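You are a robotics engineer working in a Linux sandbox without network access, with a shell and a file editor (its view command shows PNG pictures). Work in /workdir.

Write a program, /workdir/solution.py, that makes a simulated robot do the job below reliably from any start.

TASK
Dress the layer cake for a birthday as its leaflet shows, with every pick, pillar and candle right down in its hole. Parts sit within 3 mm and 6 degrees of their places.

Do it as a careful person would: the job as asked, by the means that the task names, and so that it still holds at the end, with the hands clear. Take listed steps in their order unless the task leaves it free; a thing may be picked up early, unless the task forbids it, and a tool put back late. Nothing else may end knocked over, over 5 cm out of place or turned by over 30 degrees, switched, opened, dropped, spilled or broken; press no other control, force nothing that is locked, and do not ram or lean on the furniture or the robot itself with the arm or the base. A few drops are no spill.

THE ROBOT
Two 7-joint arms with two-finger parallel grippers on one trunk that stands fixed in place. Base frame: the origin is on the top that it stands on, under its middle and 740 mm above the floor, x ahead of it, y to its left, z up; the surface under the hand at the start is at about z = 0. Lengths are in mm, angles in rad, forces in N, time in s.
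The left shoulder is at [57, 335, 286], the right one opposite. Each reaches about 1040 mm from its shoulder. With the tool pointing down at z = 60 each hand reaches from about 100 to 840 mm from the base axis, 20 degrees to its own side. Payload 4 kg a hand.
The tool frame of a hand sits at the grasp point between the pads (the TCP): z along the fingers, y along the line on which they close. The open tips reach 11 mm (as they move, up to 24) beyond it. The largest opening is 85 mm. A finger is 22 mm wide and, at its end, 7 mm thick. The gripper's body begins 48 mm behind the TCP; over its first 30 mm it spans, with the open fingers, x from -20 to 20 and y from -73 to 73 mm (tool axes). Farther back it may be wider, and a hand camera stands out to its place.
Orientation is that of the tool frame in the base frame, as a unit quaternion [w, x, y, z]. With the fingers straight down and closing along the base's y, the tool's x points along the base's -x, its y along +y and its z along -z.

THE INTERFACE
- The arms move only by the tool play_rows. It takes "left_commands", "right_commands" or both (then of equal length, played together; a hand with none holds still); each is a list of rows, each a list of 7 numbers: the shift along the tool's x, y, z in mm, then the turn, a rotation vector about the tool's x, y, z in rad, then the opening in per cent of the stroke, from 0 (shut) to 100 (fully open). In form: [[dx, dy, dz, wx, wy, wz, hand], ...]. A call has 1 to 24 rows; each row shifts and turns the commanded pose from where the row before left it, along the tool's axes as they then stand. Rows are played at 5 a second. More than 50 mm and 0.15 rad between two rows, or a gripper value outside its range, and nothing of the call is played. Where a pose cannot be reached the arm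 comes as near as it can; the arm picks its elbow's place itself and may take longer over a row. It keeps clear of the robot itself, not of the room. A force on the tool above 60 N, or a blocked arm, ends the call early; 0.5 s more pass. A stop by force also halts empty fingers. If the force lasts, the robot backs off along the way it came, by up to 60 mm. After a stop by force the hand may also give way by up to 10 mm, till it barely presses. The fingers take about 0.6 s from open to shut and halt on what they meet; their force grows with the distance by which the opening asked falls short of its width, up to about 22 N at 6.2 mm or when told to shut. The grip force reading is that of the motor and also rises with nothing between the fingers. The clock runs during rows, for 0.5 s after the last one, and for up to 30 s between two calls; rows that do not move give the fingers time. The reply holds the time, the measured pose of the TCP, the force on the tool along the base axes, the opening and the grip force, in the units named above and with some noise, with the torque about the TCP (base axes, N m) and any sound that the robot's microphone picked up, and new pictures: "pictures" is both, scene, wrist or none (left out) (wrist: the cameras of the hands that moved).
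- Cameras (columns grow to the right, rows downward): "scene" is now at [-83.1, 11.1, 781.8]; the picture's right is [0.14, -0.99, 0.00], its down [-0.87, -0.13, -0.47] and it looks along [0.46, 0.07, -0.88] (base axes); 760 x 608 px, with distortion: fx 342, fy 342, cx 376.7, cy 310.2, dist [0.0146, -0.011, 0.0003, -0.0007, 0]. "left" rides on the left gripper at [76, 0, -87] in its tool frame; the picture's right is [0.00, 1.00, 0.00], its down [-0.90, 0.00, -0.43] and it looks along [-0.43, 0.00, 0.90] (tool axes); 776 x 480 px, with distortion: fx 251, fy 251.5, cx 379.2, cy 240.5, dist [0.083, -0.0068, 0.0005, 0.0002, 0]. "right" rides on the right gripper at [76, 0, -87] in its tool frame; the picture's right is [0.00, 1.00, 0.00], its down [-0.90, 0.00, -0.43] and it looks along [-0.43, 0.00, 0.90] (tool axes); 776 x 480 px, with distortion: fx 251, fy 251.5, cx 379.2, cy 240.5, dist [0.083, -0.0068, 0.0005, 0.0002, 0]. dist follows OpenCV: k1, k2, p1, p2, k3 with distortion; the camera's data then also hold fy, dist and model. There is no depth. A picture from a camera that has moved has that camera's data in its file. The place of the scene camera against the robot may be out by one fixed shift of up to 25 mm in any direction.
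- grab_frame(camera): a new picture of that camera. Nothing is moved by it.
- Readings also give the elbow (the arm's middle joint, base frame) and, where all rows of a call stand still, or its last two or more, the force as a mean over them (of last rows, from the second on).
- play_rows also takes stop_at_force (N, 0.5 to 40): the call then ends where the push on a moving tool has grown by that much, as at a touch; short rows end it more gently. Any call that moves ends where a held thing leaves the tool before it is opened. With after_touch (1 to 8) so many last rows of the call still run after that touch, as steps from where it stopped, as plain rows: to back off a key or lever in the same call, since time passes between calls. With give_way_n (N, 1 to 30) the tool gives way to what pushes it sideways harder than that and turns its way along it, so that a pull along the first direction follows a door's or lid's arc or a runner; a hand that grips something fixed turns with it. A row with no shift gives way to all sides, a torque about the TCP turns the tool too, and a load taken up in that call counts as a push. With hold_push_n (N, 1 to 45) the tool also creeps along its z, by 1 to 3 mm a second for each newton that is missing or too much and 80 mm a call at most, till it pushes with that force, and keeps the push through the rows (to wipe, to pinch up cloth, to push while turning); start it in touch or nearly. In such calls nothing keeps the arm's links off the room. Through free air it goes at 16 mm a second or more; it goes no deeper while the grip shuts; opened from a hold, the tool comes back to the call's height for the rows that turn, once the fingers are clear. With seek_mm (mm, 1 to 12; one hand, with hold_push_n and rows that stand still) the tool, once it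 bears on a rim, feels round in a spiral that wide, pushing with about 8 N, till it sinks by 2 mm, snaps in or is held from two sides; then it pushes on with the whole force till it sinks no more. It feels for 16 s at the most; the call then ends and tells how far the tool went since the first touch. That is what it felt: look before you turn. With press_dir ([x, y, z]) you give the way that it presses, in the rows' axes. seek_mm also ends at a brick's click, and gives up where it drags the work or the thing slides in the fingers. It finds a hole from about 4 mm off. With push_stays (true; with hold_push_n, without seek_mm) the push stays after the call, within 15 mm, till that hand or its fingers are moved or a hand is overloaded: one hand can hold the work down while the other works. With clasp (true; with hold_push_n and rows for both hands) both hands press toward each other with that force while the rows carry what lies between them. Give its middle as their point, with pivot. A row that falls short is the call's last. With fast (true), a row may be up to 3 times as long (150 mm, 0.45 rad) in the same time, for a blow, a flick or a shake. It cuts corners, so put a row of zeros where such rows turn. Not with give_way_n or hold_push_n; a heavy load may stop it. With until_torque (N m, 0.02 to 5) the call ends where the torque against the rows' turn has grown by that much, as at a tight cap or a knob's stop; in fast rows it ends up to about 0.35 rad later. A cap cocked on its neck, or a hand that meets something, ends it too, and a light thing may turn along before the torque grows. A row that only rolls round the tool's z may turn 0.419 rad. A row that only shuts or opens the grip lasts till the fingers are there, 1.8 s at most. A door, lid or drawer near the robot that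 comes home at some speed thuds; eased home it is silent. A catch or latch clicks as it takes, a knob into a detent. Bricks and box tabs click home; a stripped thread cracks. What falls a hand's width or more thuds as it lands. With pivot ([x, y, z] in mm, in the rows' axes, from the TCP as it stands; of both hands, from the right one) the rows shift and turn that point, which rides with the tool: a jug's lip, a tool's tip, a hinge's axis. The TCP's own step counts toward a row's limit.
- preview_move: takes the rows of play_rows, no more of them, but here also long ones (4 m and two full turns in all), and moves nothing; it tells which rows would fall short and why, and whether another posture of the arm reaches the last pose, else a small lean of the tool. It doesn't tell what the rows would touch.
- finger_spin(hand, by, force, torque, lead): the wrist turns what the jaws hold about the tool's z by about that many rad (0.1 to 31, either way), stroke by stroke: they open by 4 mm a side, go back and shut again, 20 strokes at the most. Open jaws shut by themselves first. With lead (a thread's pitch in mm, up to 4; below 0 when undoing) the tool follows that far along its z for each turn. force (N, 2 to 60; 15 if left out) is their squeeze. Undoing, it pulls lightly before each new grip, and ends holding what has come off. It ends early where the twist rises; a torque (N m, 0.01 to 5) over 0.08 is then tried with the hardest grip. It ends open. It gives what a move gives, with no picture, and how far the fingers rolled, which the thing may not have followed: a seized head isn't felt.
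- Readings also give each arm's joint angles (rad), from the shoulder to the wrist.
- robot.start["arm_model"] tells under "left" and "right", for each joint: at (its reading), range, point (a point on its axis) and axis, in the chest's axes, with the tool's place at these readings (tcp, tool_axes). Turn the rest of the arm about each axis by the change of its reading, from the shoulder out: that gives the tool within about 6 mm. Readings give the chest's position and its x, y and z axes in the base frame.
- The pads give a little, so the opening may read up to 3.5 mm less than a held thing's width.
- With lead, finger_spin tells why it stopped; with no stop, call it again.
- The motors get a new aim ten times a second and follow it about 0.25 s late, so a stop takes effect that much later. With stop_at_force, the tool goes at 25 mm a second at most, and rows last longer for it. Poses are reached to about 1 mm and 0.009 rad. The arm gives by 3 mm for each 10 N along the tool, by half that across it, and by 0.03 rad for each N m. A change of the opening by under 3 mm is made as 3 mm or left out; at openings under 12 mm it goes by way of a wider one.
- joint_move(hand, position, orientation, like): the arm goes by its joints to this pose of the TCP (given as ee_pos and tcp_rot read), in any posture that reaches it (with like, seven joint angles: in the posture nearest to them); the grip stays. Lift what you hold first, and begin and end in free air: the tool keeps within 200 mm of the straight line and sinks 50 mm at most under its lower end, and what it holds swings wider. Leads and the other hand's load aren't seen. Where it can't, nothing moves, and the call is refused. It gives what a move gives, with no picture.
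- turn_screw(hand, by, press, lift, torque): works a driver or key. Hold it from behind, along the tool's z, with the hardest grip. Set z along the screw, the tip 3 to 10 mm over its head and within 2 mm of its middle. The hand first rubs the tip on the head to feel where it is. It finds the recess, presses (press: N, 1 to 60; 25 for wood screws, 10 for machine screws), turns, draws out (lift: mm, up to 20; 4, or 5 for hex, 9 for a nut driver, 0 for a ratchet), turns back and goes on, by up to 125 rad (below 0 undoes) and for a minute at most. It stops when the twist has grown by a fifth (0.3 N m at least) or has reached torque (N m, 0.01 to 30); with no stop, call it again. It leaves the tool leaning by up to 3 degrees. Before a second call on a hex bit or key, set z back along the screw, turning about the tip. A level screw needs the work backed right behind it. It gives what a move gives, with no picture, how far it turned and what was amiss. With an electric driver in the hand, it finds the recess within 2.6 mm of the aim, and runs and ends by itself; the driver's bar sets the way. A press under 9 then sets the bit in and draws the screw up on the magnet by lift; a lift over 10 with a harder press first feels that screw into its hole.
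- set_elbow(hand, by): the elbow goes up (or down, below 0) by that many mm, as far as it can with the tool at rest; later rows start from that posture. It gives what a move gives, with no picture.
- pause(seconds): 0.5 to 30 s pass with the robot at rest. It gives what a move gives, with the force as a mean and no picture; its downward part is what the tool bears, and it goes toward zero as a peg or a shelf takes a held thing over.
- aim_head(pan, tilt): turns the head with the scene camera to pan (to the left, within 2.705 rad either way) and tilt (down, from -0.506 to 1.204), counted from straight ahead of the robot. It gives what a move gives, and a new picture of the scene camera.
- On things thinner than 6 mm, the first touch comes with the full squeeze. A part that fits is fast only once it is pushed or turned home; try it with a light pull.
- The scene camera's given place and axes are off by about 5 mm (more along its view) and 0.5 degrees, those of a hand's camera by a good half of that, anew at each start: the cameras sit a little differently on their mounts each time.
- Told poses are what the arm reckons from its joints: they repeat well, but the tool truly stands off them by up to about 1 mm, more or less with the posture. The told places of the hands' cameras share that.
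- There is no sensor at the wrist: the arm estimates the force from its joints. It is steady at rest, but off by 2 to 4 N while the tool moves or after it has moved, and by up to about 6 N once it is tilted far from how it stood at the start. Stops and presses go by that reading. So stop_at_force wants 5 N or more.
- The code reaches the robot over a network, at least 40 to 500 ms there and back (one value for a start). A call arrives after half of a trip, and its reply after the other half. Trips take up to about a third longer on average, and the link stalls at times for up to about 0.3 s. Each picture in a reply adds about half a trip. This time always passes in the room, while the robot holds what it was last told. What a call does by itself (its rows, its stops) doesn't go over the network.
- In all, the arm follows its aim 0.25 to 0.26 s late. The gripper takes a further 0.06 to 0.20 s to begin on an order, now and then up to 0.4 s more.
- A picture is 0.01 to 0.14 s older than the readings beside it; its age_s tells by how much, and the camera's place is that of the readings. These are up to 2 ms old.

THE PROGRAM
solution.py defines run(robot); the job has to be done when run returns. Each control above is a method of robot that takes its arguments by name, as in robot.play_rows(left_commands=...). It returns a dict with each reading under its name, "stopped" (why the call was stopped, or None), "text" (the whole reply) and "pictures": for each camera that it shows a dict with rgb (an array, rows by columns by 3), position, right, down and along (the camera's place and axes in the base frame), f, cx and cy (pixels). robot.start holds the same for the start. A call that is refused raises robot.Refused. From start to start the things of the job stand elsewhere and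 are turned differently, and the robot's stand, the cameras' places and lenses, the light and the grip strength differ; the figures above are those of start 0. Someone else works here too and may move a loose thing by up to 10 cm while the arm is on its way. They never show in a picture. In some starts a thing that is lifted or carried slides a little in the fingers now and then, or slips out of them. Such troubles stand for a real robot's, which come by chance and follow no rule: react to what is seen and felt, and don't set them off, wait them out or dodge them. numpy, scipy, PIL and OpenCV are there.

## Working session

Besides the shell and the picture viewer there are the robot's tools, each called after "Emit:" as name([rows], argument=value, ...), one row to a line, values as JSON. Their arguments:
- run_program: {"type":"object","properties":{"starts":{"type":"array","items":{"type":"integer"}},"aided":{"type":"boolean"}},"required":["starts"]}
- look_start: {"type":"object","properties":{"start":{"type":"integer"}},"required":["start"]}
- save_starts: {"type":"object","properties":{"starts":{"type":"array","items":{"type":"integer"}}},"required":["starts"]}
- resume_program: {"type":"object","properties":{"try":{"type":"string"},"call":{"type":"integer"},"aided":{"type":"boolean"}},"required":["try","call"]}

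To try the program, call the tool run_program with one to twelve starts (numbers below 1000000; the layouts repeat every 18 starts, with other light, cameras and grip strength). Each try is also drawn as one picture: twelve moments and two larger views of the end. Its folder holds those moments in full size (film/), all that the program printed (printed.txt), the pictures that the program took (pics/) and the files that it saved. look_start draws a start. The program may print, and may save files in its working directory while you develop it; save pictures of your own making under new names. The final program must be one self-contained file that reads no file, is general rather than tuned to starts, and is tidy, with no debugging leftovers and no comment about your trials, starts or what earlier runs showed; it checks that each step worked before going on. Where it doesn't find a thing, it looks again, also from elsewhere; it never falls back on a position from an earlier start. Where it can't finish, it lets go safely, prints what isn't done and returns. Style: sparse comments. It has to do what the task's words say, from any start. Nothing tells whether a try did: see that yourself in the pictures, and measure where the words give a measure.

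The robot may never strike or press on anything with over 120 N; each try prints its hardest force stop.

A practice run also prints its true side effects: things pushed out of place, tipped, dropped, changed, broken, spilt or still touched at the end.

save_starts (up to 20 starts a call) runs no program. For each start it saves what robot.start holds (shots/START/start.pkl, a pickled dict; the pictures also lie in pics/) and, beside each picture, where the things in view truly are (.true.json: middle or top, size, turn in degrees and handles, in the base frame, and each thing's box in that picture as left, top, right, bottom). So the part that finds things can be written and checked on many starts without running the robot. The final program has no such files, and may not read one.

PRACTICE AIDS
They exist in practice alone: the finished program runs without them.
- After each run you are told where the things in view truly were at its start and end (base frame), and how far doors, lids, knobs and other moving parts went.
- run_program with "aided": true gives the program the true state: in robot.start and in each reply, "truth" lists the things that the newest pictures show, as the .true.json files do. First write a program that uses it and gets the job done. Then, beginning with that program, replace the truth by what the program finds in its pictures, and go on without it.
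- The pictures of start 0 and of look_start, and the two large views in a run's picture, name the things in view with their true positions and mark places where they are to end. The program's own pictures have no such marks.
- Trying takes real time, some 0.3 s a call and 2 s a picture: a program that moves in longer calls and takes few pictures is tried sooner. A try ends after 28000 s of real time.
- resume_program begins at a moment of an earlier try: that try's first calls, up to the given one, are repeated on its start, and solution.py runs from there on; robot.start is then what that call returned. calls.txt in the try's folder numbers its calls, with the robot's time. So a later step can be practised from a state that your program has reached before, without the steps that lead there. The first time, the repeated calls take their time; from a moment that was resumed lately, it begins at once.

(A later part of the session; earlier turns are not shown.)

View /workdir/v/a.png

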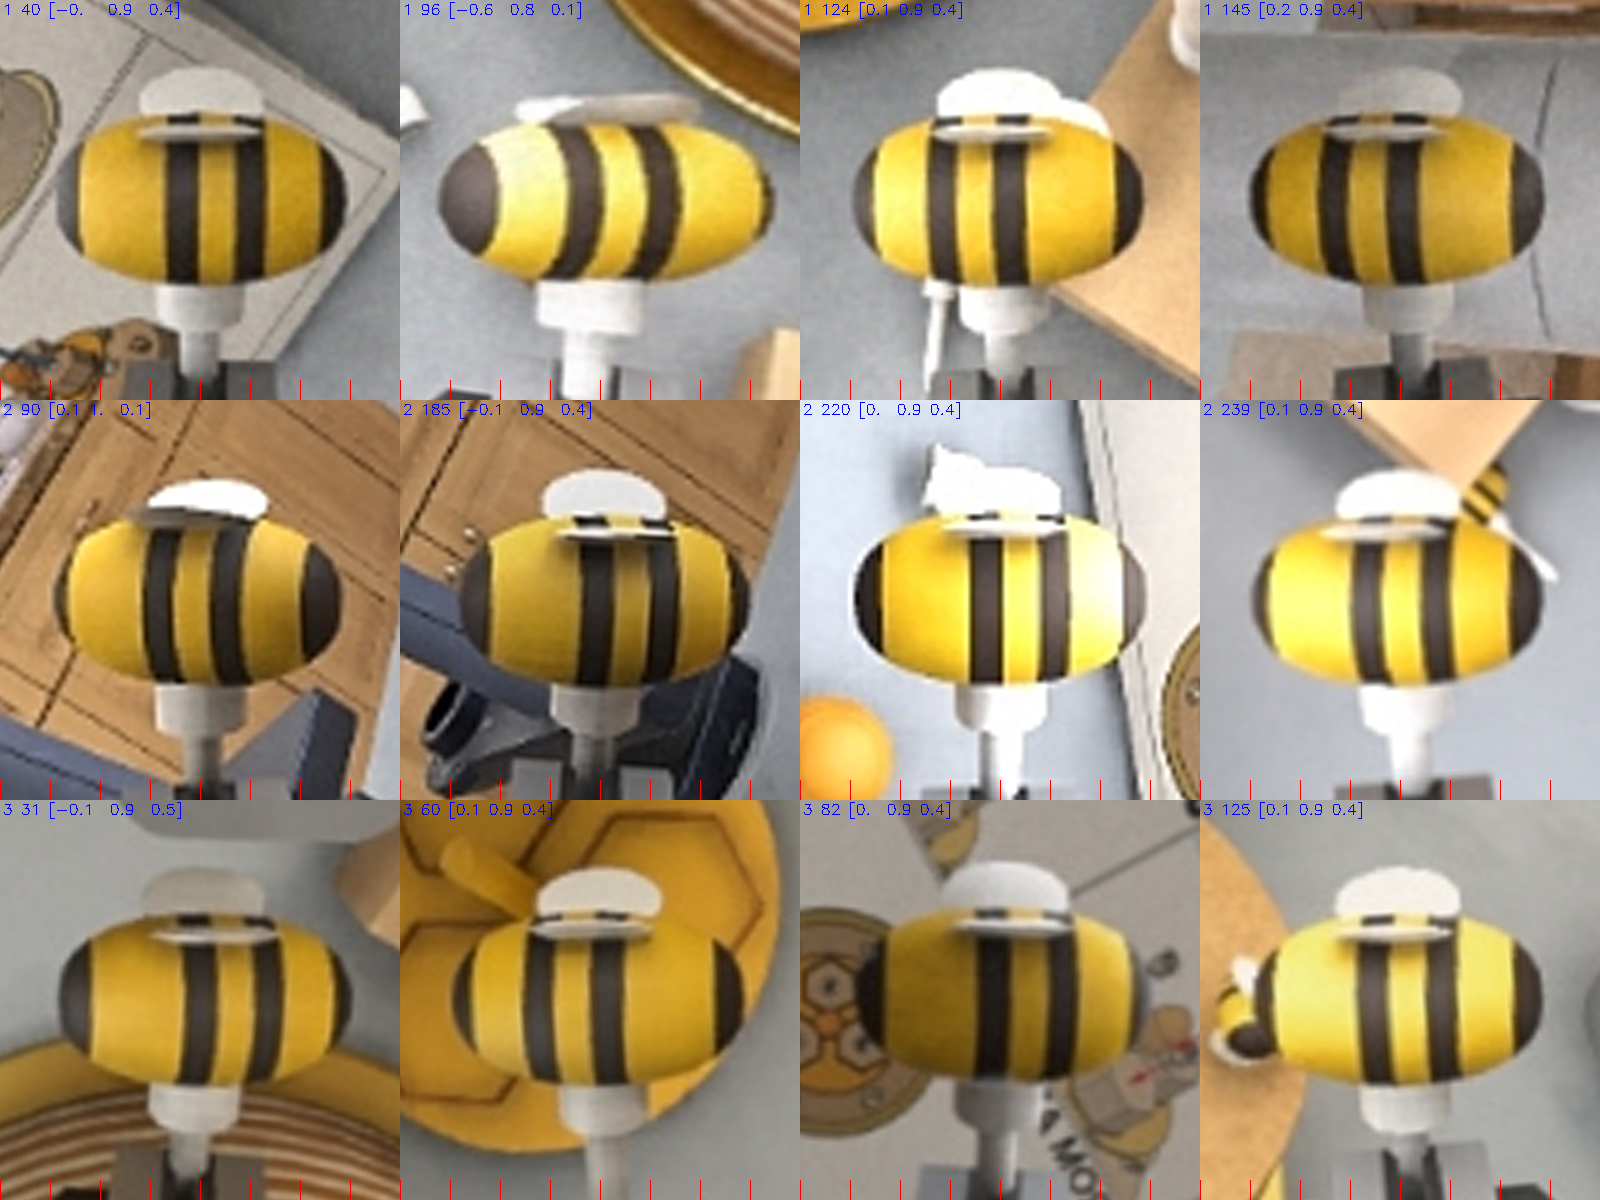

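View /workdir/v/b.png

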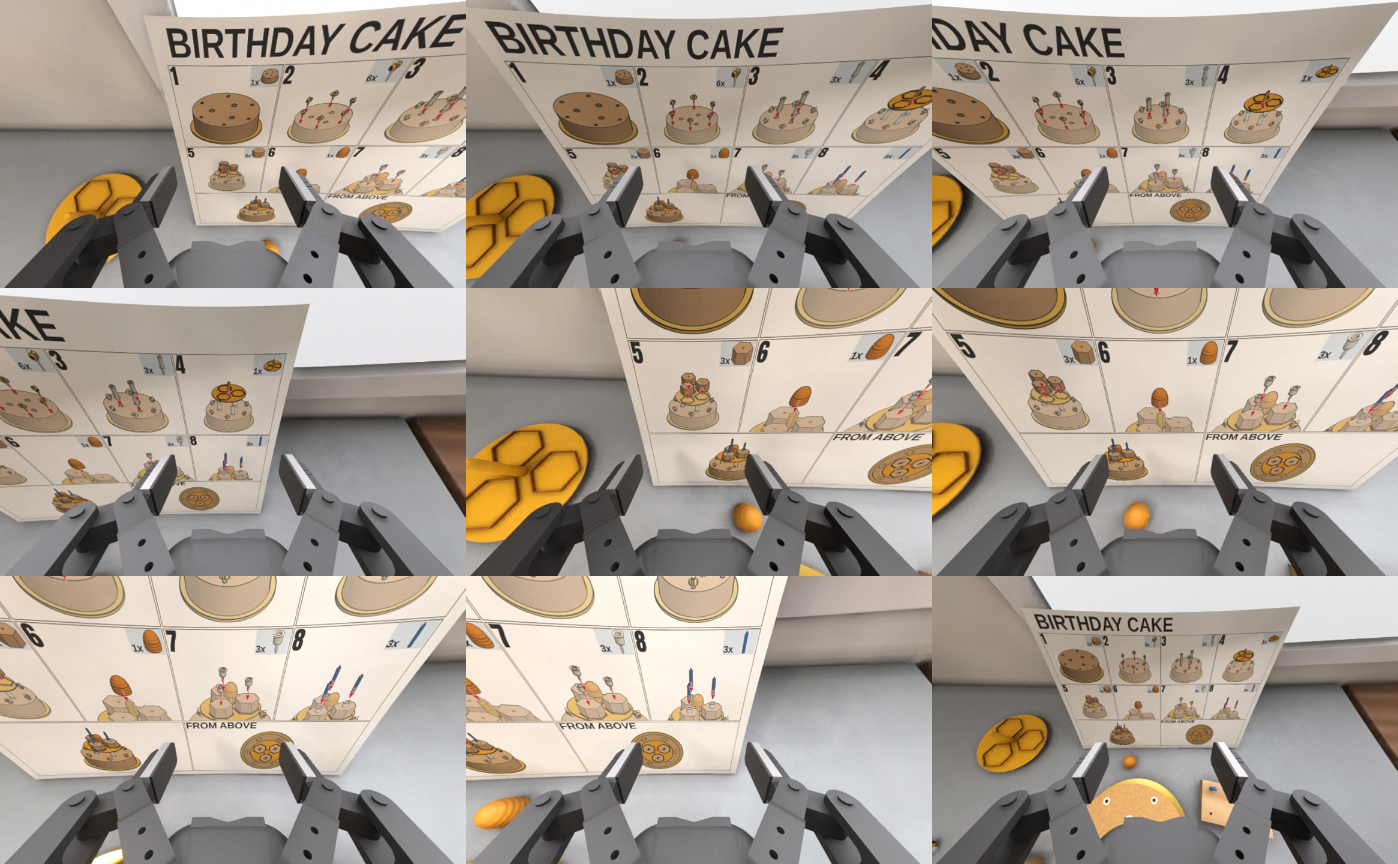

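```bash
cd /workdir && wc -l src/*.py && cat src/a_math.py src/c_things.py src/d_view.py
```

```text
   112 src/a_math.py
   135 src/b_kin.py
   172 src/c_things.py
   441 src/d_view.py
   265 src/e_arm.py
   179 src/f_plan.py
   354 src/g_survey.py
   369 src/h_job.py
  2027 total
"""Dresses the layer cake: bees, pillars, plate, hexagon cakes, hive, holders, candles.

Lengths are in mm and angles in rad. A pose is a 4 x 4 matrix in the base frame.
"""
import collections
import contextlib
import functools
import itertools

import cv2
import numpy as np
from scipy import ndimage
from scipy.optimize import least_squares
from scipy.spatial.transform import Rotation

X, Y, Z = np.eye(3)
inv = np.linalg.inv
rad = np.radians


class Trouble(Exception):
    """A step did not work; it may be tried again."""


class NoWay(Trouble):
    """A move was not begun, since no safe way was found."""


# ---------------------------------------------------------------- geometry

def norm(v):
    return np.sqrt(np.einsum("...i,...i", v, v))


def unit(v):
    return v / np.maximum(norm(v), 1e-9)[..., None]


def stack(*columns):
    return np.stack(np.broadcast_arrays(*columns), -1).astype(float)


def combos(*axes):
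    return [a.ravel() for a in np.meshgrid(*axes, indexing="ij")]


def shift(v):
    v = np.asarray(v, float)
    pose = np.zeros(v.shape[:-1] + (4, 4)) + np.eye(4)
    pose[..., :3, 3] = v
    return pose


def turn(axis, angle):
    i, j = {"x": (1, 2), "y": (2, 0), "z": (0, 1)}[axis]
    pose = np.zeros(np.shape(angle) + (4, 4)) + np.eye(4)
    pose[..., i, i] = pose[..., j, j] = np.cos(angle)
    pose[..., j, i] = np.sin(angle)
    pose[..., i, j] = -pose[..., j, i]
    return pose


def frame(origin, z, x):
    origin, z, x = np.broadcast_arrays(origin, unit(np.asarray(z, float)), x)
    x = unit(x - z * np.sum(x * z, -1, keepdims=True))
    pose = shift(origin)
    pose[..., :3, :3] = np.stack([x, np.cross(z, x), z], -1)
    return pose


def upright(x, y, z, yaw):
    return shift(stack(x, y, z)) @ turn("z", yaw)


def heading(angle):
    return stack(np.cos(angle), np.sin(angle), 0)


def yaw_of(pose):
    return np.arctan2(pose[..., 1, 0], pose[..., 0, 0])


def wrap(angle, period=2 * np.pi):
    return (angle + period / 2) % period - period / 2


def apply(pose, points):
    return points @ np.swapaxes(pose[..., :3, :3], -1, -2) + pose[..., None, :3, 3]


def twist(step):
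    """The pose of a shift and a rotation vector."""
    pose = shift(step[..., :3])
    pose[..., :3, :3] = Rotation.from_rotvec(step[..., 3:]).as_matrix()
    return pose


def untwist(pose):
    return np.concatenate([pose[..., :3, 3], Rotation.from_matrix(pose[..., :3, :3]).as_rotvec()], -1)


def line(start, end, step=40.0):
    """Poses on the straight way from start to end, without start."""
    change = untwist(inv(start) @ end)
    count = int(max(norm(change[:3]) / step, norm(change[3:]) / min(0.13, step / 150))) + 1
    return start @ twist(change * np.arange(1, count + 1)[:, None] / count)


def polyline(poses, step=40.0):
    return np.concatenate([line(a, b, step) for a, b in zip(poses, poses[1:])])


# ---------------------------------------------------------------- the things

class Solid:
    """A box, or a cylinder about its z, that the hands must keep clear of."""

    def __init__(self, pose, half, is_round=False):
        self.pose, self.half, self.is_round = pose, np.array(half, float), is_round
        rim = (lathe((-half[2], half[0]), (half[2], half[0])) if is_round
               else grid(*[np.linspace(-size, size, int(np.clip(size / 25, 2, 9))) for size in half]))
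        self.skin = apply(pose, rim)

    def distance(self, points, pose):
        pose = pose @ self.pose
        x, y, z = np.abs(pose[:3, :3].T @ (points - pose[:3, 3]).T)
        if self.is_round:
            x, y = np.sqrt(x * x + y * y), -1e3
        x, y, z = x - self.half[0], y - self.half[1], z - self.half[2]
        outside = np.sqrt(np.maximum(x, 0) ** 2 + np.maximum(y, 0) ** 2 + np.maximum(z, 0) ** 2)
        return outside + np.minimum(np.maximum(np.maximum(x, y), z), 0)


def block(low, high, pose=np.eye(4)):
    return Solid(pose @ shift(np.add(low, high) / 2), np.subtract(high, low) / 2)


def rod(low, high, radius, pose=np.eye(4)):
    return Solid(pose @ shift(Z * (low + high) / 2), (radius, radius, (high - low) / 2), True)


def ring(z, radius, sides=24, centre=(0, 0, 0), phase=0.0):
    return heading(phase + np.arange(sides) * 2 * np.pi / sides) * radius + Z * z + centre


def lathe(*profile, sides=24):
    return np.vstack([ring(z, radius, sides) for z, radius in profile])


def corners(low, high):
    return stack(*combos(*zip(low, high)))


def grid(xs, ys, zs):
    return stack(*combos(xs, ys, zs))


class Kind:
    """A sort of thing, in its own frame.

    hulls are the convex pieces of its outline and marks are flat, anticlockwise outlines on it, each
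    with its colour; dots are points with the colour that shows there and the weight of that."""

    def __init__(self, name, solids, hulls=(), marks=(), dots=(), symmetry=0):
        self.name, self.solids, self.hulls, self.marks, self.dots = name, solids, hulls, marks, dots
        self.symmetry = symmetry
        points = np.vstack([solid.skin for solid in solids])
        self.bounds = block(points.min(0), points.max(0))
        self.centre, self.radius = self.bounds.pose[:3, 3], norm(self.bounds.half)
        skin = np.vstack([points for points, _ in hulls]) if hulls else points
        skin = skin[np.unique(np.round(skin / 6), axis=0, return_index=True)[1]]
        self.balls = np.c_[skin, np.ones(len(skin))]


def rack(x, y, z):
    edge = np.vstack([grid((-1, 1), np.linspace(-1, 1, 7), 0), grid(np.linspace(-1, 1, 7), (-1, 1), 0)])
    return Kind("rack", [block((-x, -y, 0), (x, y, z))], [(corners((-x, -y, 0), (x, y, z)), "tan")],
                dots=[(edge * [x - 5, y - 5, 0] + Z * level, "tan", 0.5) for level in (5, z)]
                + [(edge * [x + 12, y + 12, 0] + Z * z, "tan", -0.5)], symmetry=2)


CAKE_TOP, PLATE_TOP, HEX_TOP = 78.0, 13.5, 36.0
BEE_HOLES = ring(CAKE_TOP, 92, 6, phase=np.pi / 6)
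PILLAR_HOLES = ring(CAKE_TOP, 46, 3)
CELLS = ring(PLATE_TOP, 42, 3)
CREAM = [(4.1, 7.7), (13.9, 18.9), (23.2, 28.1)]
BEE_BODY = shift(39 * Z) @ turn("y", np.pi / 2)
FACE = turn("y", rad(33.6))

CAKE = Kind("cake", [rod(0, CAKE_TOP, 110), rod(0, 4, 125)], [(lathe((4, 110), (CAKE_TOP, 110), sides=72), "tan")],
            [(ring(0, 6.4, centre=c), "white") for c in BEE_HOLES]
            + [(ring(0, 10.4, centre=c), "white") for c in PILLAR_HOLES],
            [(lathe((CAKE_TOP, 20), (CAKE_TOP, 70), (CAKE_TOP, 104), (15, 104)), "tan", 1),
             (ring(CAKE_TOP, 122), "tan", -0.4), (np.vstack([PILLAR_HOLES, BEE_HOLES]), "tan", -0.4)], symmetry=3)
CAKE_SHAPE = Kind("cake", CAKE.solids, CAKE.hulls)
BEE = Kind("bee", [rod(0, 26, 2), rod(26, 32, 4.5), rod(-14, 14, 8, BEE_BODY), block((-5, -8, 45), (5, 8, 50))],
           [(lathe((0, 0.8), (4.5, 2), (26, 2)), "white"), (lathe((26, 4.5), (32, 4.5)), "white"),
            (apply(BEE_BODY, lathe((-14, 4), (-10.7, 6.3), (-5, 7.8), (0, 8), (5, 7.8), (10.7, 6.3), (14, 4))), "bee"),
            (lathe((46, 7.5), (50, 7.5), sides=12), None)],
           dots=[(apply(BEE_BODY, lathe((-9, 4), (0, 5), (9, 4), sides=4)), "bee", 1),
                 (grid(0, 0, np.arange(3, 30, 2.5)), "white", 1)], symmetry=2)
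HOLDER = Kind("holder", [rod(0, 18, 2), rod(18, 33, 8.3)],
              [(lathe((0, 0.8), (4, 2), (18, 2)), "white"), (lathe((18, 6.5), (21, 7.5), (30, 7.5)), "white"),
               (lathe((30, 7.5), (33, 9)), "white")], [(ring(33, 4.4), "dark")],
              [(lathe((20.5, 5), (26, 5), (31, 6), sides=6), "white", 1.2), (grid(0, 0, np.arange(3, 18, 2)), "white", 0.8),
               (grid(0, 0, (-10, -6, 42, 46)), "white", -0.8)])
PILLAR = Kind("pillar", [rod(0, 35, 6), rod(35, 41, 11), rod(41, 81, 8), rod(81, 86, 11)],
              [(lathe((0, 3), (7, 6), (35, 6)), "white"), (lathe((35, 11), (39.5, 11), (42, 8)), "white"),
               (lathe((42, 8), (79, 8)), "white"), (lathe((79, 8), (83, 11), (86, 11)), "white")],
              [(ring(86, 4.7), "dark")],
              [(lathe((4, 1), (14, 3), (25, 3), (37.5, 8), (50, 5.5), (62, 5.5), (74, 5.5), (84, 8), sides=6), "white", 2)])
CANDLE = Kind("candle", [rod(0, 59, 4)], [(lathe((0, 3.5), (1, 4), (48, 4), (54, 1.5)), "blue")],
              dots=[(lathe(*[(z, 2) for z in range(2, 51, 6)], sides=3), "blue", 2)])
HIVE = Kind("hive", [rod(0, 35, 16)],
            [(lathe((0, 16), (10, 16.1), (17.5, 15.3), (24.5, 13), (30, 9.5), (33.6, 5), (35, 1)), "orange")],
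            dots=[(lathe((3, 14), (17, 13.5), (29, 8), sides=8), "orange", 2)])
HEXAGON = Kind("hexagon cake", [block((-14.5, -25, 0), (14.5, 25, HEX_TOP), turn("z", a)) for a in rad([0, 60, 120])],
               [(lathe((0, 28.87), (HEX_TOP, 28.87), sides=6), "tan")],
               [(ring(HEX_TOP, 2.6), "dark")] + [(apply(side, grid(25, (-14, 14), layer)[[0, 2, 3, 1]]), "white")
                                                 for side in turn("z", rad(np.arange(30, 360, 60))) for layer in CREAM],
               [(lathe((4, 25), (HEX_TOP, 25), sides=6), "tan", 1), (ring(HEX_TOP, 32, 6, phase=np.pi / 6), "tan", -0.5)],
               symmetry=6)
PLATE = Kind("plate", [rod(0, 18, 77), rod(18, 73, 6)],
             [(lathe((9.5, 77), (PLATE_TOP, 77), sides=60), "orange"), (lathe((PLATE_TOP, 6), (73, 6)), None)],
             [(ring(2.2, 31.2, 6, c), "line") for c in CELLS],
             [(lathe((PLATE_TOP, 72), (PLATE_TOP, 40)), "orange", 1), (ring(PLATE_TOP, 86), "orange", -0.5),
              (np.vstack([ring(2.2, 27, 6, c, np.pi / 6) for c in CELLS]), "line", 1)], symmetry=3)
BIG_RACK, SMALL_RACK = rack(70, 75, 42), rack(40, 70, 28)
WALL = block((225, -3000, 0), (1000, 3000, 2000))
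WORK_PLACE = np.array([810, 1140, 0])
NEXT_PLACE = Kind("next work place", [block((0, 1230, 0), (900, 3000, 280))])
LEAFLET = Kind("leaflet", [block((0, -215, 0), (200, 215, 300), FACE), WALL],
               [(apply(FACE, corners((0, -210, 0), (0, 210, 297))), "paper")],
               dots=[(apply(FACE, grid(0, (-195, -160, -30, 0, 30, 160, 195), (14, 50, 90))), "paper", 1),
                     (grid(-16, np.linspace(-200, 200, 9), 0), "table", 0.6),
                     (apply(FACE, grid(0, (-228, 228), (14, 50, 90))), "table", 0.6)], symmetry=1)
TRUNK = Kind("trunk", [rod(0, 45, 50), block((-92, -30, 40), (77, 30, 122)),
                       block((-32, -18, 0), (32, 18, 550), shift((-17, 0, 115)) @ turn("y", rad(-15)))]
             + [rod(*size, shift((60, 330 * side, 0))) for side in (-1, 1) for size in ((0, 240, 54), (240, 335, 72))])
HEAD = Kind("head", [block((-240, -110, 630), (-20, 110, 870))])


class Thing:
    """level is the height of what a loose thing rests on, and merit tells how sure its pose is."""

    def __init__(self, kind, pose):
        self.kind, self.pose = kind, pose
        self.placed, self.failures = False, 0
        self.level, self.merit = None, 0
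        self.views, self.riders = [], []

    @property
    def centre(self):
        return self.pose[:3, :3] @ self.kind.centre + self.pose[:3, 3]

    def move_to(self, pose):
        """Takes the things that are mounted on it along."""
        for rider in self.riders:
            rider.move_to(pose @ inv(self.pose) @ rider.pose)
        self.pose = pose


def distance(points, things, radii=0.0, far=60.0):
    """How far balls are from the nearest of the things, up to far."""
    flat = points.reshape(-1, 3)
    radii = np.broadcast_to(radii, points.shape[:-1]).ravel()
    gaps, squares = np.full(len(flat), far), np.einsum("ij,ij->i", flat, flat)
    for thing in things:
        centre = thing.centre
        near = np.flatnonzero(squares - flat @ (2 * centre) + centre @ centre < (thing.kind.radius + far + radii) ** 2)
        if len(near):
            gap = np.min([solid.distance(flat[near], thing.pose) for solid in thing.kind.solids], 0)
            gaps[near] = np.minimum(gaps[near], gap - radii[near])
    return gaps.reshape(points.shape[:-1])


def room(balls, things, far=60.0):
    return distance(balls[..., :3], things, balls[..., 3], far).min(-1)


def height(balls):
    return (balls[..., 2] - balls[..., 3]).min(-1)


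# ---------------------------------------------------------------- pictures

def ramp(value, low, high):
    return np.clip((value - low) / (high - low), 0, 1)


def chroma(rgb):
    logs = np.log(rgb + 12)
    return logs[..., 0] - logs[..., 1], logs[..., 1] - logs[..., 2]


def lookup(image, pixels):
    flat = pixels.reshape(-1, 2).astype(np.float32)
    padded = np.resize(flat, (len(flat) // 1000 + 1, 1000, 2))
    values = cv2.remap(image, padded, None, cv2.INTER_LINEAR, borderMode=cv2.BORDER_REPLICATE)
    return values.reshape((-1,) + image.shape[2:])[:len(flat)].reshape(pixels.shape[:-1] + image.shape[2:])


class Camera:
    """What has been learnt about a camera: how it sits on its mount, and its colour cast."""

    def __init__(self, name):
        self.name, self.mount, self.gain = name, np.eye(4), None
        self.doubt = 15.0 if name == "scene" else 3.0


class View:
    def __init__(self, camera, picture, arms):
        self.camera, self.raw = camera, picture["rgb"]
        self.told = frame(np.array(picture["position"], float), picture["along"], np.array(picture["right"], float))
        self.focal = np.array([picture["f"], picture.get("fy", picture["f"])])
        self.middle = np.array([picture["cx"], picture["cy"]])
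        self.lens = np.array(picture.get("dist", np.zeros(5)), float)
        self.size = np.array(self.raw.shape[1::-1])
        self.tools = {arm.name: arm.pose for arm in arms}
        self.robot = np.vstack([np.vstack([place_balls(arm.pose, hand_balls(round(arm.width))),
                                           limb_balls(arm.q, arm.side)]) for arm in arms])
        self.robot = self.robot[norm(self.robot[:, :3] - self.eye) > self.robot[:, 3] + 6]
        if camera.gain is None:
            camera.gain = self.grey_balance()

    @property
    def pose(self):
        return self.told @ self.camera.mount

    @property
    def eye(self):
        return self.pose[:3, 3]

    def local(self, points):
        pose = self.pose
        return (points - pose[:3, 3]) @ pose[:3, :3]

    def project(self, points):
        return self.pixels(self.local(points))

    def pixels(self, local):
        depth = np.maximum(local[..., 2], 1.0)
        x, y = local[..., 0] / depth, local[..., 1] / depth
        k1, k2, p1, p2, k3 = self.lens
        square = np.minimum(x * x + y * y, 6)
        radial = 1 + square * (k1 + square * (k2 + square * k3))
        return stack(x * radial + 2 * p1 * x * y + p2 * (square + 2 * x * x),
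                     y * radial + 2 * p2 * x * y + p1 * (square + 2 * y * y)) * self.focal + self.middle

    def scale(self, points):
        """Pixels to the mm."""
        return self.focal[0] / norm(points - self.eye)

    def frames(self, pixels):
        return (np.abs(pixels - self.size / 2) < self.size / 2 - 5).all(-1)
< truncated lines 366-452 >
...ly(inv(pose), view.eye[None])[0]
    marks = [(points, colour) for points, colour in kind.marks if unit(eye - points[0]) @ facing(*points[:3]) > 0.35]
    rims = []
    for points, colour in [*kind.hulls, *marks]:
        local = view.local(apply(pose, points))
        if local[:, 2].min() < 15:
            return np.zeros((0, 3)), np.zeros((0, 2)), np.zeros(0, int)
        flat = local[:, :2] / local[:, 2:] * view.focal
        order = cv2.convexHull(flat.astype(np.float32), returnPoints=False)[:, 0]
        order = np.append(order, order[0])
        along = np.diff(flat[order], axis=0)
        rims.append((points[order], flat[order], unit(along[:, ::-1] * [1, -1]), np.cumsum(np.r_[0, norm(along)]), colour))
    found = []
    for index, (points, flat, _, length, colour) in enumerate(rims):
        count = int(np.clip(length[-1] / 2.5, 8, 110))
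        at = np.interp((np.arange(count) + 0.5) * length[-1] / count, length, np.arange(len(length)))
        side, part = at.astype(int), (at % 1)[:, None]
        here = flat[side] + part * (flat[side + 1] - flat[side])
        keep = np.full(count, colour is not None)
        for other, (_, rim, normals, _, tint) in enumerate(rims[:len(kind.hulls)]):
            if other != index and (index < len(kind.hulls) or tint is None):
                keep &= (here @ normals.T - (rim[:-1] * normals).sum(1)).max(1) > 0.7
        step = (points[side + 1] - points[side])[keep]
        found.append((points[side][keep] + part[keep] * step, unit(step),
                      np.full(keep.sum(), RIM_COLOURS.index(colour or "white"))))
    points, steps, colours = map(np.concatenate, zip(*found))
    seen = view.shows(apply(pose, points), things)
    points, steps = points[seen], steps[seen]
    along = view.project(apply(pose, points + 0.2 * steps)) - view.project(apply(pose, points))
    return points, unit(along[:, ::-1] * [1, -1]), colours[seen]


def find_edges(view, pixels, normals, colours, span):
    """How far along its normal each point's edge lies, in pixels, and how clear it is, from 0 to 1."""
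    offsets = np.arange(-span - 2, span + 2.1, 0.5)
    profile = lookup(view.rgb, pixels[:, None] + normals[:, None] * offsets[:, None])
    own = (profile * np.array(list(CONTRAST.values()))[colours, None]).sum(-1)
    response = np.maximum(own[:, 2:-4] - own[:, 4:-2], 0.3 * norm(profile[:, 2:-4] - profile[:, 4:-2]))
    lines = colours == RIM_COLOURS.index("line")
    response[lines] = (own[:, 3:-3] - (own[:, :-6] + own[:, 6:]) / 2)[lines].clip(0)
    offsets, rows = offsets[3:-3], np.arange(len(pixels))
    before, here, after = response[:, :-2], response[:, 1:-1], response[:, 2:]
    peaks = np.where((here >= before) & (here > after), here, 0)
    best = (np.sqrt(peaks) * np.exp(-(offsets[1:-1] / span) ** 2)).argmax(1)
    before, here, after = before[rows, best], here[rows, best], after[rows, best]
    offset = offsets[best + 1] + 0.25 * ((after - before) / np.maximum(2 * here - before - after, 1e-3)).clip(-1, 1)
    strength = (peaks[rows, best] / (0.035 * (profile.mean((1, 2)) + 25))) ** 2
    return offset, strength / (1 + strength)


def fit(kind, pose, views, things, doubt, carrier=None, exact=1, spans=(5, 4, 3, 2, 1.2, 0.8)):
    """Moves a pose till the outline lies on the edges in the views.

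    doubt holds how far each of the pose's shifts and turns may be off. With a carrier, the pose is
    that in this hand. The first views, as many as exact says, count as true; the others may slip.
    Returns the pose, the share of the outline that is matched, and how many points that rests on."""
    middle = shift(kind.centre)
    prior = pose @ middle
    carriers = [view.tools[carrier.name] if carrier else np.eye(4) for view in views]
    slips = np.zeros((len(views), 3))
    slip_doubt = np.repeat([0.1 if i < exact else view.camera.doubt for i, view in enumerate(views)], 3)
    stiffness = np.diag(1 / np.concatenate([doubt, slip_doubt]) ** 2)
    axes = np.kron(np.eye(2), pose[:3, :3])
    stiffness[:6, :6] = axes.T @ stiffness[:6, :6] @ axes
    matched = count = 0
    for span in spans:
        square = stiffness.copy()
        force = -stiffness @ np.concatenate([untwist(inv(prior) @ pose @ middle), slips.ravel()])
        matched = count = 0
        for i, view in enumerate(views):
            world = shift(slips[i]) @ carriers[i] @ pose
            points, normals, colours = outline(kind, world, view, things)
            if len(points) < 6:
                continue
            places = apply(world, points)
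            pixels = view.project(places)
            scale = view.scale(places.mean(0))
            reach = max(span * scale, 1.5)
            offset, clear = find_edges(view, pixels, normals, colours, reach)
            slope = np.einsum("knp,np->nk", view.project(places + 0.1 * np.eye(3)[:, None]) - pixels, normals) / 0.1
            own = slope @ world[:3, :3]
            jacobian = np.zeros((len(points), len(square)))
            jacobian[:, :3], jacobian[:, 3:6] = own, np.cross(points - kind.centre, own)
            jacobian[:, 6 + 3 * i:9 + 3 * i] = slope
            weight = clear / (1 + (offset / (0.4 * reach)) ** 2) / (0.5 + 0.3 * reach) ** 2
            square += jacobian.T @ (jacobian * weight[:, None])
            force += jacobian.T @ (weight * offset)
            matched += (clear * np.exp(-(offset / (0.7 + 0.35 * scale)) ** 2)).sum()
            count += len(points)
        step = np.linalg.solve(square, force)
        pose = pose @ middle @ twist(step[:6]) @ inv(middle)
        slips += step[6:].reshape(-1, 3)
    return pose, matched / max(count, 1), count


def standing(doubt, turning=0.3):
    return np.array([doubt, doubt, 0.05, 0.001, 0.001, turning])


def loose(doubt, turning):
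    return np.array([doubt] * 3 + [turning] * 3)


def agreement(kind, pose, view, things):
    """How well the colours in a view speak for a pose, from -1 to 1, and the share that it shows."""
    vote = shown = 0
    for points, colour, weight in kind.dots:
        points = apply(pose, points)
        seen = view.shows(points, things)
        vote += weight * (seen * (2 * lookup(view.colour(colour), view.project(points)) - 1)).mean()
        shown += abs(weight) * seen.mean()
    return vote / (shown + 0.05), shown / sum(abs(weight) for _, _, weight in kind.dots)


class Evidence:
    """What some views tell about the places that the known things leave free."""

    def __init__(self, views, things):
        self.views, self.free = views, [view.cover(things) for view in views]

    def sharpness(self, points):
        """For each view, the pixels to the mm with which it shows each point."""
        sharp = []
        for view, free in zip(self.views, self.free):
            local = view.local(points)
            steep = ramp(unit(view.eye - points)[..., 2], 0.3, 0.75)
            sharp.append(lookup(free, view.pixels(local)) * view.scale(points) * steep * (local[..., 2] > 20))
        return np.array(sharp)

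    def vote(self, dots, poses, most=99):
        """How well the colours speak for each of the poses."""
        middles = poses[:, :3, 3]
        weights = self.sharpness(np.vstack([apply(poses[::len(poses) // 20 + 1], d[0]).reshape(-1, 3) for d in dots])).mean(1)
        total, trust = np.zeros(len(middles)), 1e-6
        for i in np.argsort(-weights)[:most]:
            view = self.views[i]
            for points, colour, weight in dots:
                signed = (2 * view.colour(colour) - 1) * self.free[i]
                total += weights[i] * weight * lookup(signed, view.project(apply(poses, points))).mean(1)
            trust += weights[i]
        return total / trust / sum(abs(d[2]) for d in dots)

    def share(self, colour, level, floor):
        """A map of how much of a colour shows at some height over a floor."""
        points = floor.points * [1, 1, 0] + level * Z
        weights = self.sharpness(points) ** 2
        total = sum(w * lookup(view.colour(colour), view.project(points)) for w, view in zip(weights, self.views))
        return floor.picture(total / (weights.sum(0) + 0.02))

    def spots(self, colour, radius, level, floor):
        """The middles and strengths of the patches of a colour, best first."""
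        share = cv2.GaussianBlur(self.share(colour, level, floor), (0, 0), 0.6 * radius / floor.step)
        peaks = (share == ndimage.maximum_filter(share, int(2 * radius / floor.step) + 1))[floor.inside]
        share = share[floor.inside]
        peaks = np.flatnonzero(peaks & (share > 0.13))
        return [(floor.points[i] * [1, 1, 0] + level * Z, share[i]) for i in peaks[np.argsort(-share[peaks])]]


class Floor:
    """A grid over a level surface on which things may lie."""
    step = 3.0

    def __init__(self, level, holds):
        cells = stack(*np.meshgrid(np.arange(-260, 760, self.step), np.arange(-720, 720, self.step)), level)
        self.level, self.inside = level, holds(cells)
        self.points = cells[self.inside]

    def picture(self, values):
        image = np.zeros(self.inside.shape, np.float32)
        image[self.inside] = values
        return image


# For each kind: the colour, radius and own place of the patch by which it is spotted,
# how far off that may be, and the tilts and rolls in which it can rest, the usual ones first.
SPOTTING = {
    PLATE: ("orange", 70, PLATE_TOP, 21, [(0, 0)]),
    BIG_RACK: ("tan", 65, 42, 36, [(0, 0)]),
    SMALL_RACK: ("tan", 42, 28, 36, [(0, 0)]),
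    HEXAGON: ("tan", 24, HEX_TOP, 12, [(0, 0)]),
    HIVE: ("orange", 14, 18, 6, [(0, 0), (95, 0)]),
    BEE: ("bee", 9, 39, 6, [(90, 90), (79, 90), (135, 90), (70, 0), (180, 0), (90, 0), (135, 0), (90, 45), (90, -45)]),
    PILLAR: ("white", 10, 55, 30, [(90, 0)]),
    HOLDER: ("white", 7, 25, 6, [(90, 0), (76, 0), (105, 0), (180, 0)]),
    CANDLE: ("blue", 6, 25, 18, [(90, 0)]),
}


def resting_poses(kind, level):
    """The ways a thing can rest on a surface, with its spotted patch above the origin, and how rare each is."""
    _, _, spot, _, rests = SPOTTING[kind]
    poses = []
    for tilt, roll in rests:
        period = 360 if tilt % 180 else 360 / (kind.symmetry or 360)
        lying = turn("y", rad(tilt)) @ turn("z", rad(roll)) @ shift(-spot * Z)
        lowest = min(apply(lying, points)[:, 2].min() for points, _ in kind.hulls) if tilt else -spot
        poses.append(turn("z", rad(np.arange(0, period, min(15, 350 / kind.radius)))) @ shift((level - lowest) * Z) @ lying)
    return np.concatenate(poses), np.repeat(0.02 * np.arange(len(poses)), [len(turns) for turns in poses])


def usual_doubt(kind, pose, doubt):
    if kind in (CAKE, BIG_RACK, SMALL_RACK, PLATE, HEXAGON, HIVE) and pose[2, 2] > 0.99:
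        return standing(doubt)
    return np.array([doubt, doubt, doubt / 3] + [doubt / 20] * 3)


def identify(kind, place, level, evidence, things, guesses=()):
    """The merit and the best pose of a kind of thing at a spotted patch."""
    _, radius, spot, window, _ = SPOTTING[kind]
    steps = np.linspace(-window, window, min(2 * window // 3 + 1, 13))
    rests, rarity = resting_poses(kind, level)
    poses = (shift(grid(steps, steps, 0) + place * [1, 1, 0])[:, None] @ rests).reshape(-1, 4, 4)
    votes = evidence.vote(kind.dots, poses, 3) - np.resize(rarity, len(poses))
    guesses = list(guesses)
    for _ in range(8 if kind is BEE else 3):
        pose = poses[votes.argmax()]
        guesses += [pose] * int(votes.max() > 0.05)
        rolled = (np.abs(poses[:, :3, 0] @ pose[:3, 0]) < 0.85) & (kind is BEE)
        votes[(norm(poses[:, :3, 2] - pose[:3, 2]) < 0.4) & ~rolled] = -1
    sharp = evidence.sharpness(place * [1, 1, 0] + ring(level + min(radius, spot), radius, 8)).mean(1)
    views = [evidence.views[i] for i in np.argsort(-sharp)[:4] if sharp[i] > 0.4 * sharp.max()]
    best = (0, None)
    for pose in guesses:
        pose, match, count = fit(kind, pose, views, things, usual_doubt(kind, pose, 4))
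        merit = (match + evidence.vote(kind.dots, pose[None], 3)[0]) / 2 * count / (count + 15)
        best = max(best, (merit, pose), key=lambda pair: pair[0])
        if merit > 0.72:
            break
    return best


def find_ring(view, centre, radius):
    """The pixel at the middle of the white ring round a hole near centre, or None."""
    steps = np.arange(-66, 67) / 3
    across = stack(*np.meshgrid(steps, steps), 0)
    patch = lookup(view.rgb, view.project(centre + across)) @ np.float32([-0.3, 0, 1])
    trim = 66 - int(3 * radius + 6)
    far = norm(across[trim:-trim, trim:-trim])
    match = cv2.matchTemplate(patch, ((far < radius) & (far > radius - 3.3)).astype(np.float32), cv2.TM_CCOEFF_NORMED)
    _, quality, _, corner = cv2.minMaxLoc(match)
    centre = centre + np.append(np.subtract(corner, trim) / 3, 0)
    spokes = ring(0, 1, 48)
    for span in (2.5, 1.5):
        radii = radius + np.linspace(-span, span, 31)
        blue = lookup(view.rgb, view.project(centre + spokes[:, None] * radii[:, None]))[..., 2]
        fall = np.maximum(-np.gradient(blue, axis=1), 0) ** 3 + 1e-9
        edge = fall @ radii / fall.sum(1)
        circle = least_squares(lambda c: spokes[:, :2] @ c[:2] + c[2] - edge, [0, 0, radius], loss="soft_l1", f_scale=0.1)
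        centre, radius = centre + np.append(circle.x[:2], 0), circle.x[2]
    return view.project(centre) if quality > 0.5 and np.abs(circle.fun).mean() < 0.25 else None


def rings_in(view, cake, things):
    """Pairs of a hole's place on the cake and the pixel where it shows."""
    pairs = []
    for holes, radius in ((PILLAR_HOLES, 10.4), (BEE_HOLES, 6.4)):
        for hole, centre in zip(holes, apply(cake, holes)):
            if unit(view.eye - centre)[2] > 0.55 and view.shows(centre + ring(0, radius + 3, 8), things).all():
                pixel = find_ring(view, centre, radius)
                if pixel is not None:
                    pairs.append((hole, pixel))
    return pairs


def calibrate(camera, views, cake, things, doubt):
    """Finds how a camera sits, and with it the cake; doubt is that of both. Returns the cake's pose."""
    for _ in range(2):
        sights = [(view, *map(np.array, zip(*pairs))) for view in views if (pairs := rings_in(view, cake, things))]
        if sum(len(holes) for _, holes, _ in sights) < 3 * len(views):
            raise Trouble(f"the {camera.name} camera does not show the cake's holes")

        def misfit(change):
            camera.mount = twist(change[:6])
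            errors = [(view.project(apply(cake @ twist(change[6:]), holes)) - pixels).ravel() / 0.3
                      for view, holes, pixels in sights]
            return np.concatenate(errors + [change / doubt])

        change = least_squares(misfit, np.zeros(12), x_scale=doubt, loss="soft_l1").x
        if np.percentile(np.abs(misfit(change)[:-12]), 85) > 5:
            raise Trouble(f"the pictures of the {camera.name} camera don't agree")
        cake = cake @ twist(change[6:])
    return cake
```

```bash
cd /workdir && sed -n 78,172p src/d_view.py
```

```text
        miss = (centres ** 2).sum(1) - 2 * along * (ray @ centres.T) + along ** 2
        seen = self.frames(self.project(points)) & (miss > (self.robot[:, 3] + 0.5) ** 2).all(1)
        back = np.minimum(2.5 + np.geomspace(2, 420, 26) - 2, far[seen, None] - 130).clip(2.5)
        probes = points[seen, None] - ray[seen, None] * back[..., None]
        seen[seen] = (distance(probes, things, far=1.0) > 0).all(1)
        return seen

    def grey_balance(self):
        """Gains that make the table's top grey; it is what most of the picture shows around the robot."""
        pixels = self.project(stack(*combos(np.arange(0, 520, 8), np.arange(-500, 500, 8)), 0))
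        colours = lookup(cv2.blur(self.raw, (3, 3)), pixels[self.frames(pixels)]).astype(float)
        colours = colours[colours.max(1) > 60]
        hues = stack(*chroma(colours))
        crowd = (norm(hues[::20, None] - hues) < 0.025).sum(1) * (norm(hues[::20]) < 0.28)
        grey = colours[norm(hues - hues[::20][crowd.argmax()]) < 0.04].mean(0)
        return (grey.mean() / grey).astype(np.float32)

    @property
    @functools.lru_cache(maxsize=6)
    def rgb(self):
        return cv2.GaussianBlur(self.raw * self.camera.gain, (0, 0), 0.7)

    def colour(self, name):
        """How much each pixel has a colour, from 0 to 1."""
        return self.colours[name] / np.float32(255)

    def colours(self):
        red, yellow = chroma(self.rgb)
        green, blue = self.rgb[..., 1], self.rgb[..., 2]
        scale = self.focal[0] / max(self.eye[2], 150)

        def bump(image, operation, size):
            kernel = np.ones((int(size * scale) | 1,) * 2, np.uint8)
            return cv2.morphologyEx(np.log(image + 12), operation, kernel)

        grey = ramp(red + yellow, 0.5, 0.3) * ramp(red, -0.2, -0.1)
        stripes = ramp(bump(green, cv2.MORPH_BLACKHAT, 9), 0.08, 0.3)
        golden = ramp(yellow, 0.3, 0.55) * ramp(red, 0.42, 0.3) * ramp(yellow - 2 * red, -0.05, 0.15)
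        level = np.log(cv2.medianBlur(np.where(grey > 0.5, blue, np.median(blue[grey > 0.5])).clip(0, 255).astype(np.uint8),
                                      min(int(45 * scale), 99) | 1) + 12.0).astype(np.float32)
        maps = {"tan": ramp(yellow, 0.17, 0.27) * ramp(yellow, 0.9, 0.7) * ramp(red, 0.02, 0.06) * ramp(red, 0.52, 0.44),
                "orange": ramp(yellow, 0.55, 0.8) * ramp(red, 0.16, 0.24),
                "bee": ramp(cv2.GaussianBlur(golden, (0, 0), 1.8 * scale), 0.1, 0.45)
                * ramp(cv2.GaussianBlur(stripes, (0, 0), 2.5 * scale), 0.03, 0.2),
                "white": grey * ramp(np.log(self.rgb[..., 0] + 12) - level, 0.03, 0.16),
                "blue": ramp(red, -0.1, -0.3),
                "line": stripes,
                "paper": ramp(red + yellow, 0.04, 0.09) * ramp(red + yellow, 0.3, 0.2),
                "table": ramp(red + yellow, 0.09, 0.04) * ramp(green, 40, 70)}
        return {name: (255 * image).astype(np.uint8) for name, image in maps.items()}

    def cover(self, things, margin=2.0):
        """Where the picture shows neither the robot nor one of the things."""
        free = np.zeros(self.raw.shape[:2], np.uint8)
        free[4:-4, 4:-4] = 1
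        sphere = np.vstack([ring(np.sin(a), np.cos(a), 8) for a in (-1.1, -0.4, 0.4, 1.1)])
        groups = [apply(t.pose, s.skin)[None] for t in things for s in t.kind.solids if s.half.max() < 500]
        for shapes in map(self.local, groups + [self.robot[:, None, :3] + sphere * (self.robot[:, None, 3:] + 1)]):
            ahead, pixels = shapes[..., 2] > 10, self.pixels(shapes).clip(-3e4, 3e4).round().astype(np.int32)
            for i in np.flatnonzero((ahead & (norm(shapes[..., :2]) < 2.5 * shapes[..., 2])).any(1)):
                cv2.fillConvexPoly(free, cv2.convexHull(pixels[i, ahead[i]]), 0)
        size = int(2 * margin * self.focal[0] / max(self.eye[2], 150)) | 1
        return cv2.erode(free, np.ones((size, size), np.uint8)).astype(np.float32)


# ---------------------------------------------------------------- fitting a thing to pictures

# The mix of red, green and blue in which each colour is brighter than what lies around it.
CONTRAST = {"white": (0.1, 0.2, 0.7), "dark": (-0.4, -0.4, -0.2), "tan": (0.5, 0, -0.7), "orange": (0.4, 0, -0.8),
            "bee": (0, -0.1, -0.9), "blue": (-0.9, -0.1, 0.1), "paper": (0.8, 0.2, -0.3), "line": (-0.5, -0.5, 0)}
RIM_COLOURS = list(CONTRAST)


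def facing(a, b, c):
    return unit(np.cross(b - a, c - a))


def outline(kind, pose, view, things):
    """The visible points on a thing's outline: own frame, normals in the picture, colours."""
    eye = apply(inv(pose), view.eye[None])[0]
    marks = [(points, colour) for points, colour in kind.marks if unit(eye - points[0]) @ facing(*points[:3]) > 0.35]
    rims = []
    for points, colour in [*kind.hulls, *marks]:
        local = view.local(apply(pose, points))
        if local[:, 2].min() < 15:
            return np.zeros((0, 3)), np.zeros((0, 2)), np.zeros(0, int)
        flat = local[:, :2] / local[:, 2:] * view.focal
        order = cv2.convexHull(flat.astype(np.float32), returnPoints=False)[:, 0]
        order = np.append(order, order[0])
        along = np.diff(flat[order], axis=0)
        rims.append((points[order], flat[order], unit(along[:, ::-1] * [1, -1]), np.cumsum(np.r_[0, norm(along)]), colour))
    found = []
    for index, (points, flat, _, length, colour) in enumerate(rims):
        count = int(np.clip(length[-1] / 2.5, 8, 110))
```

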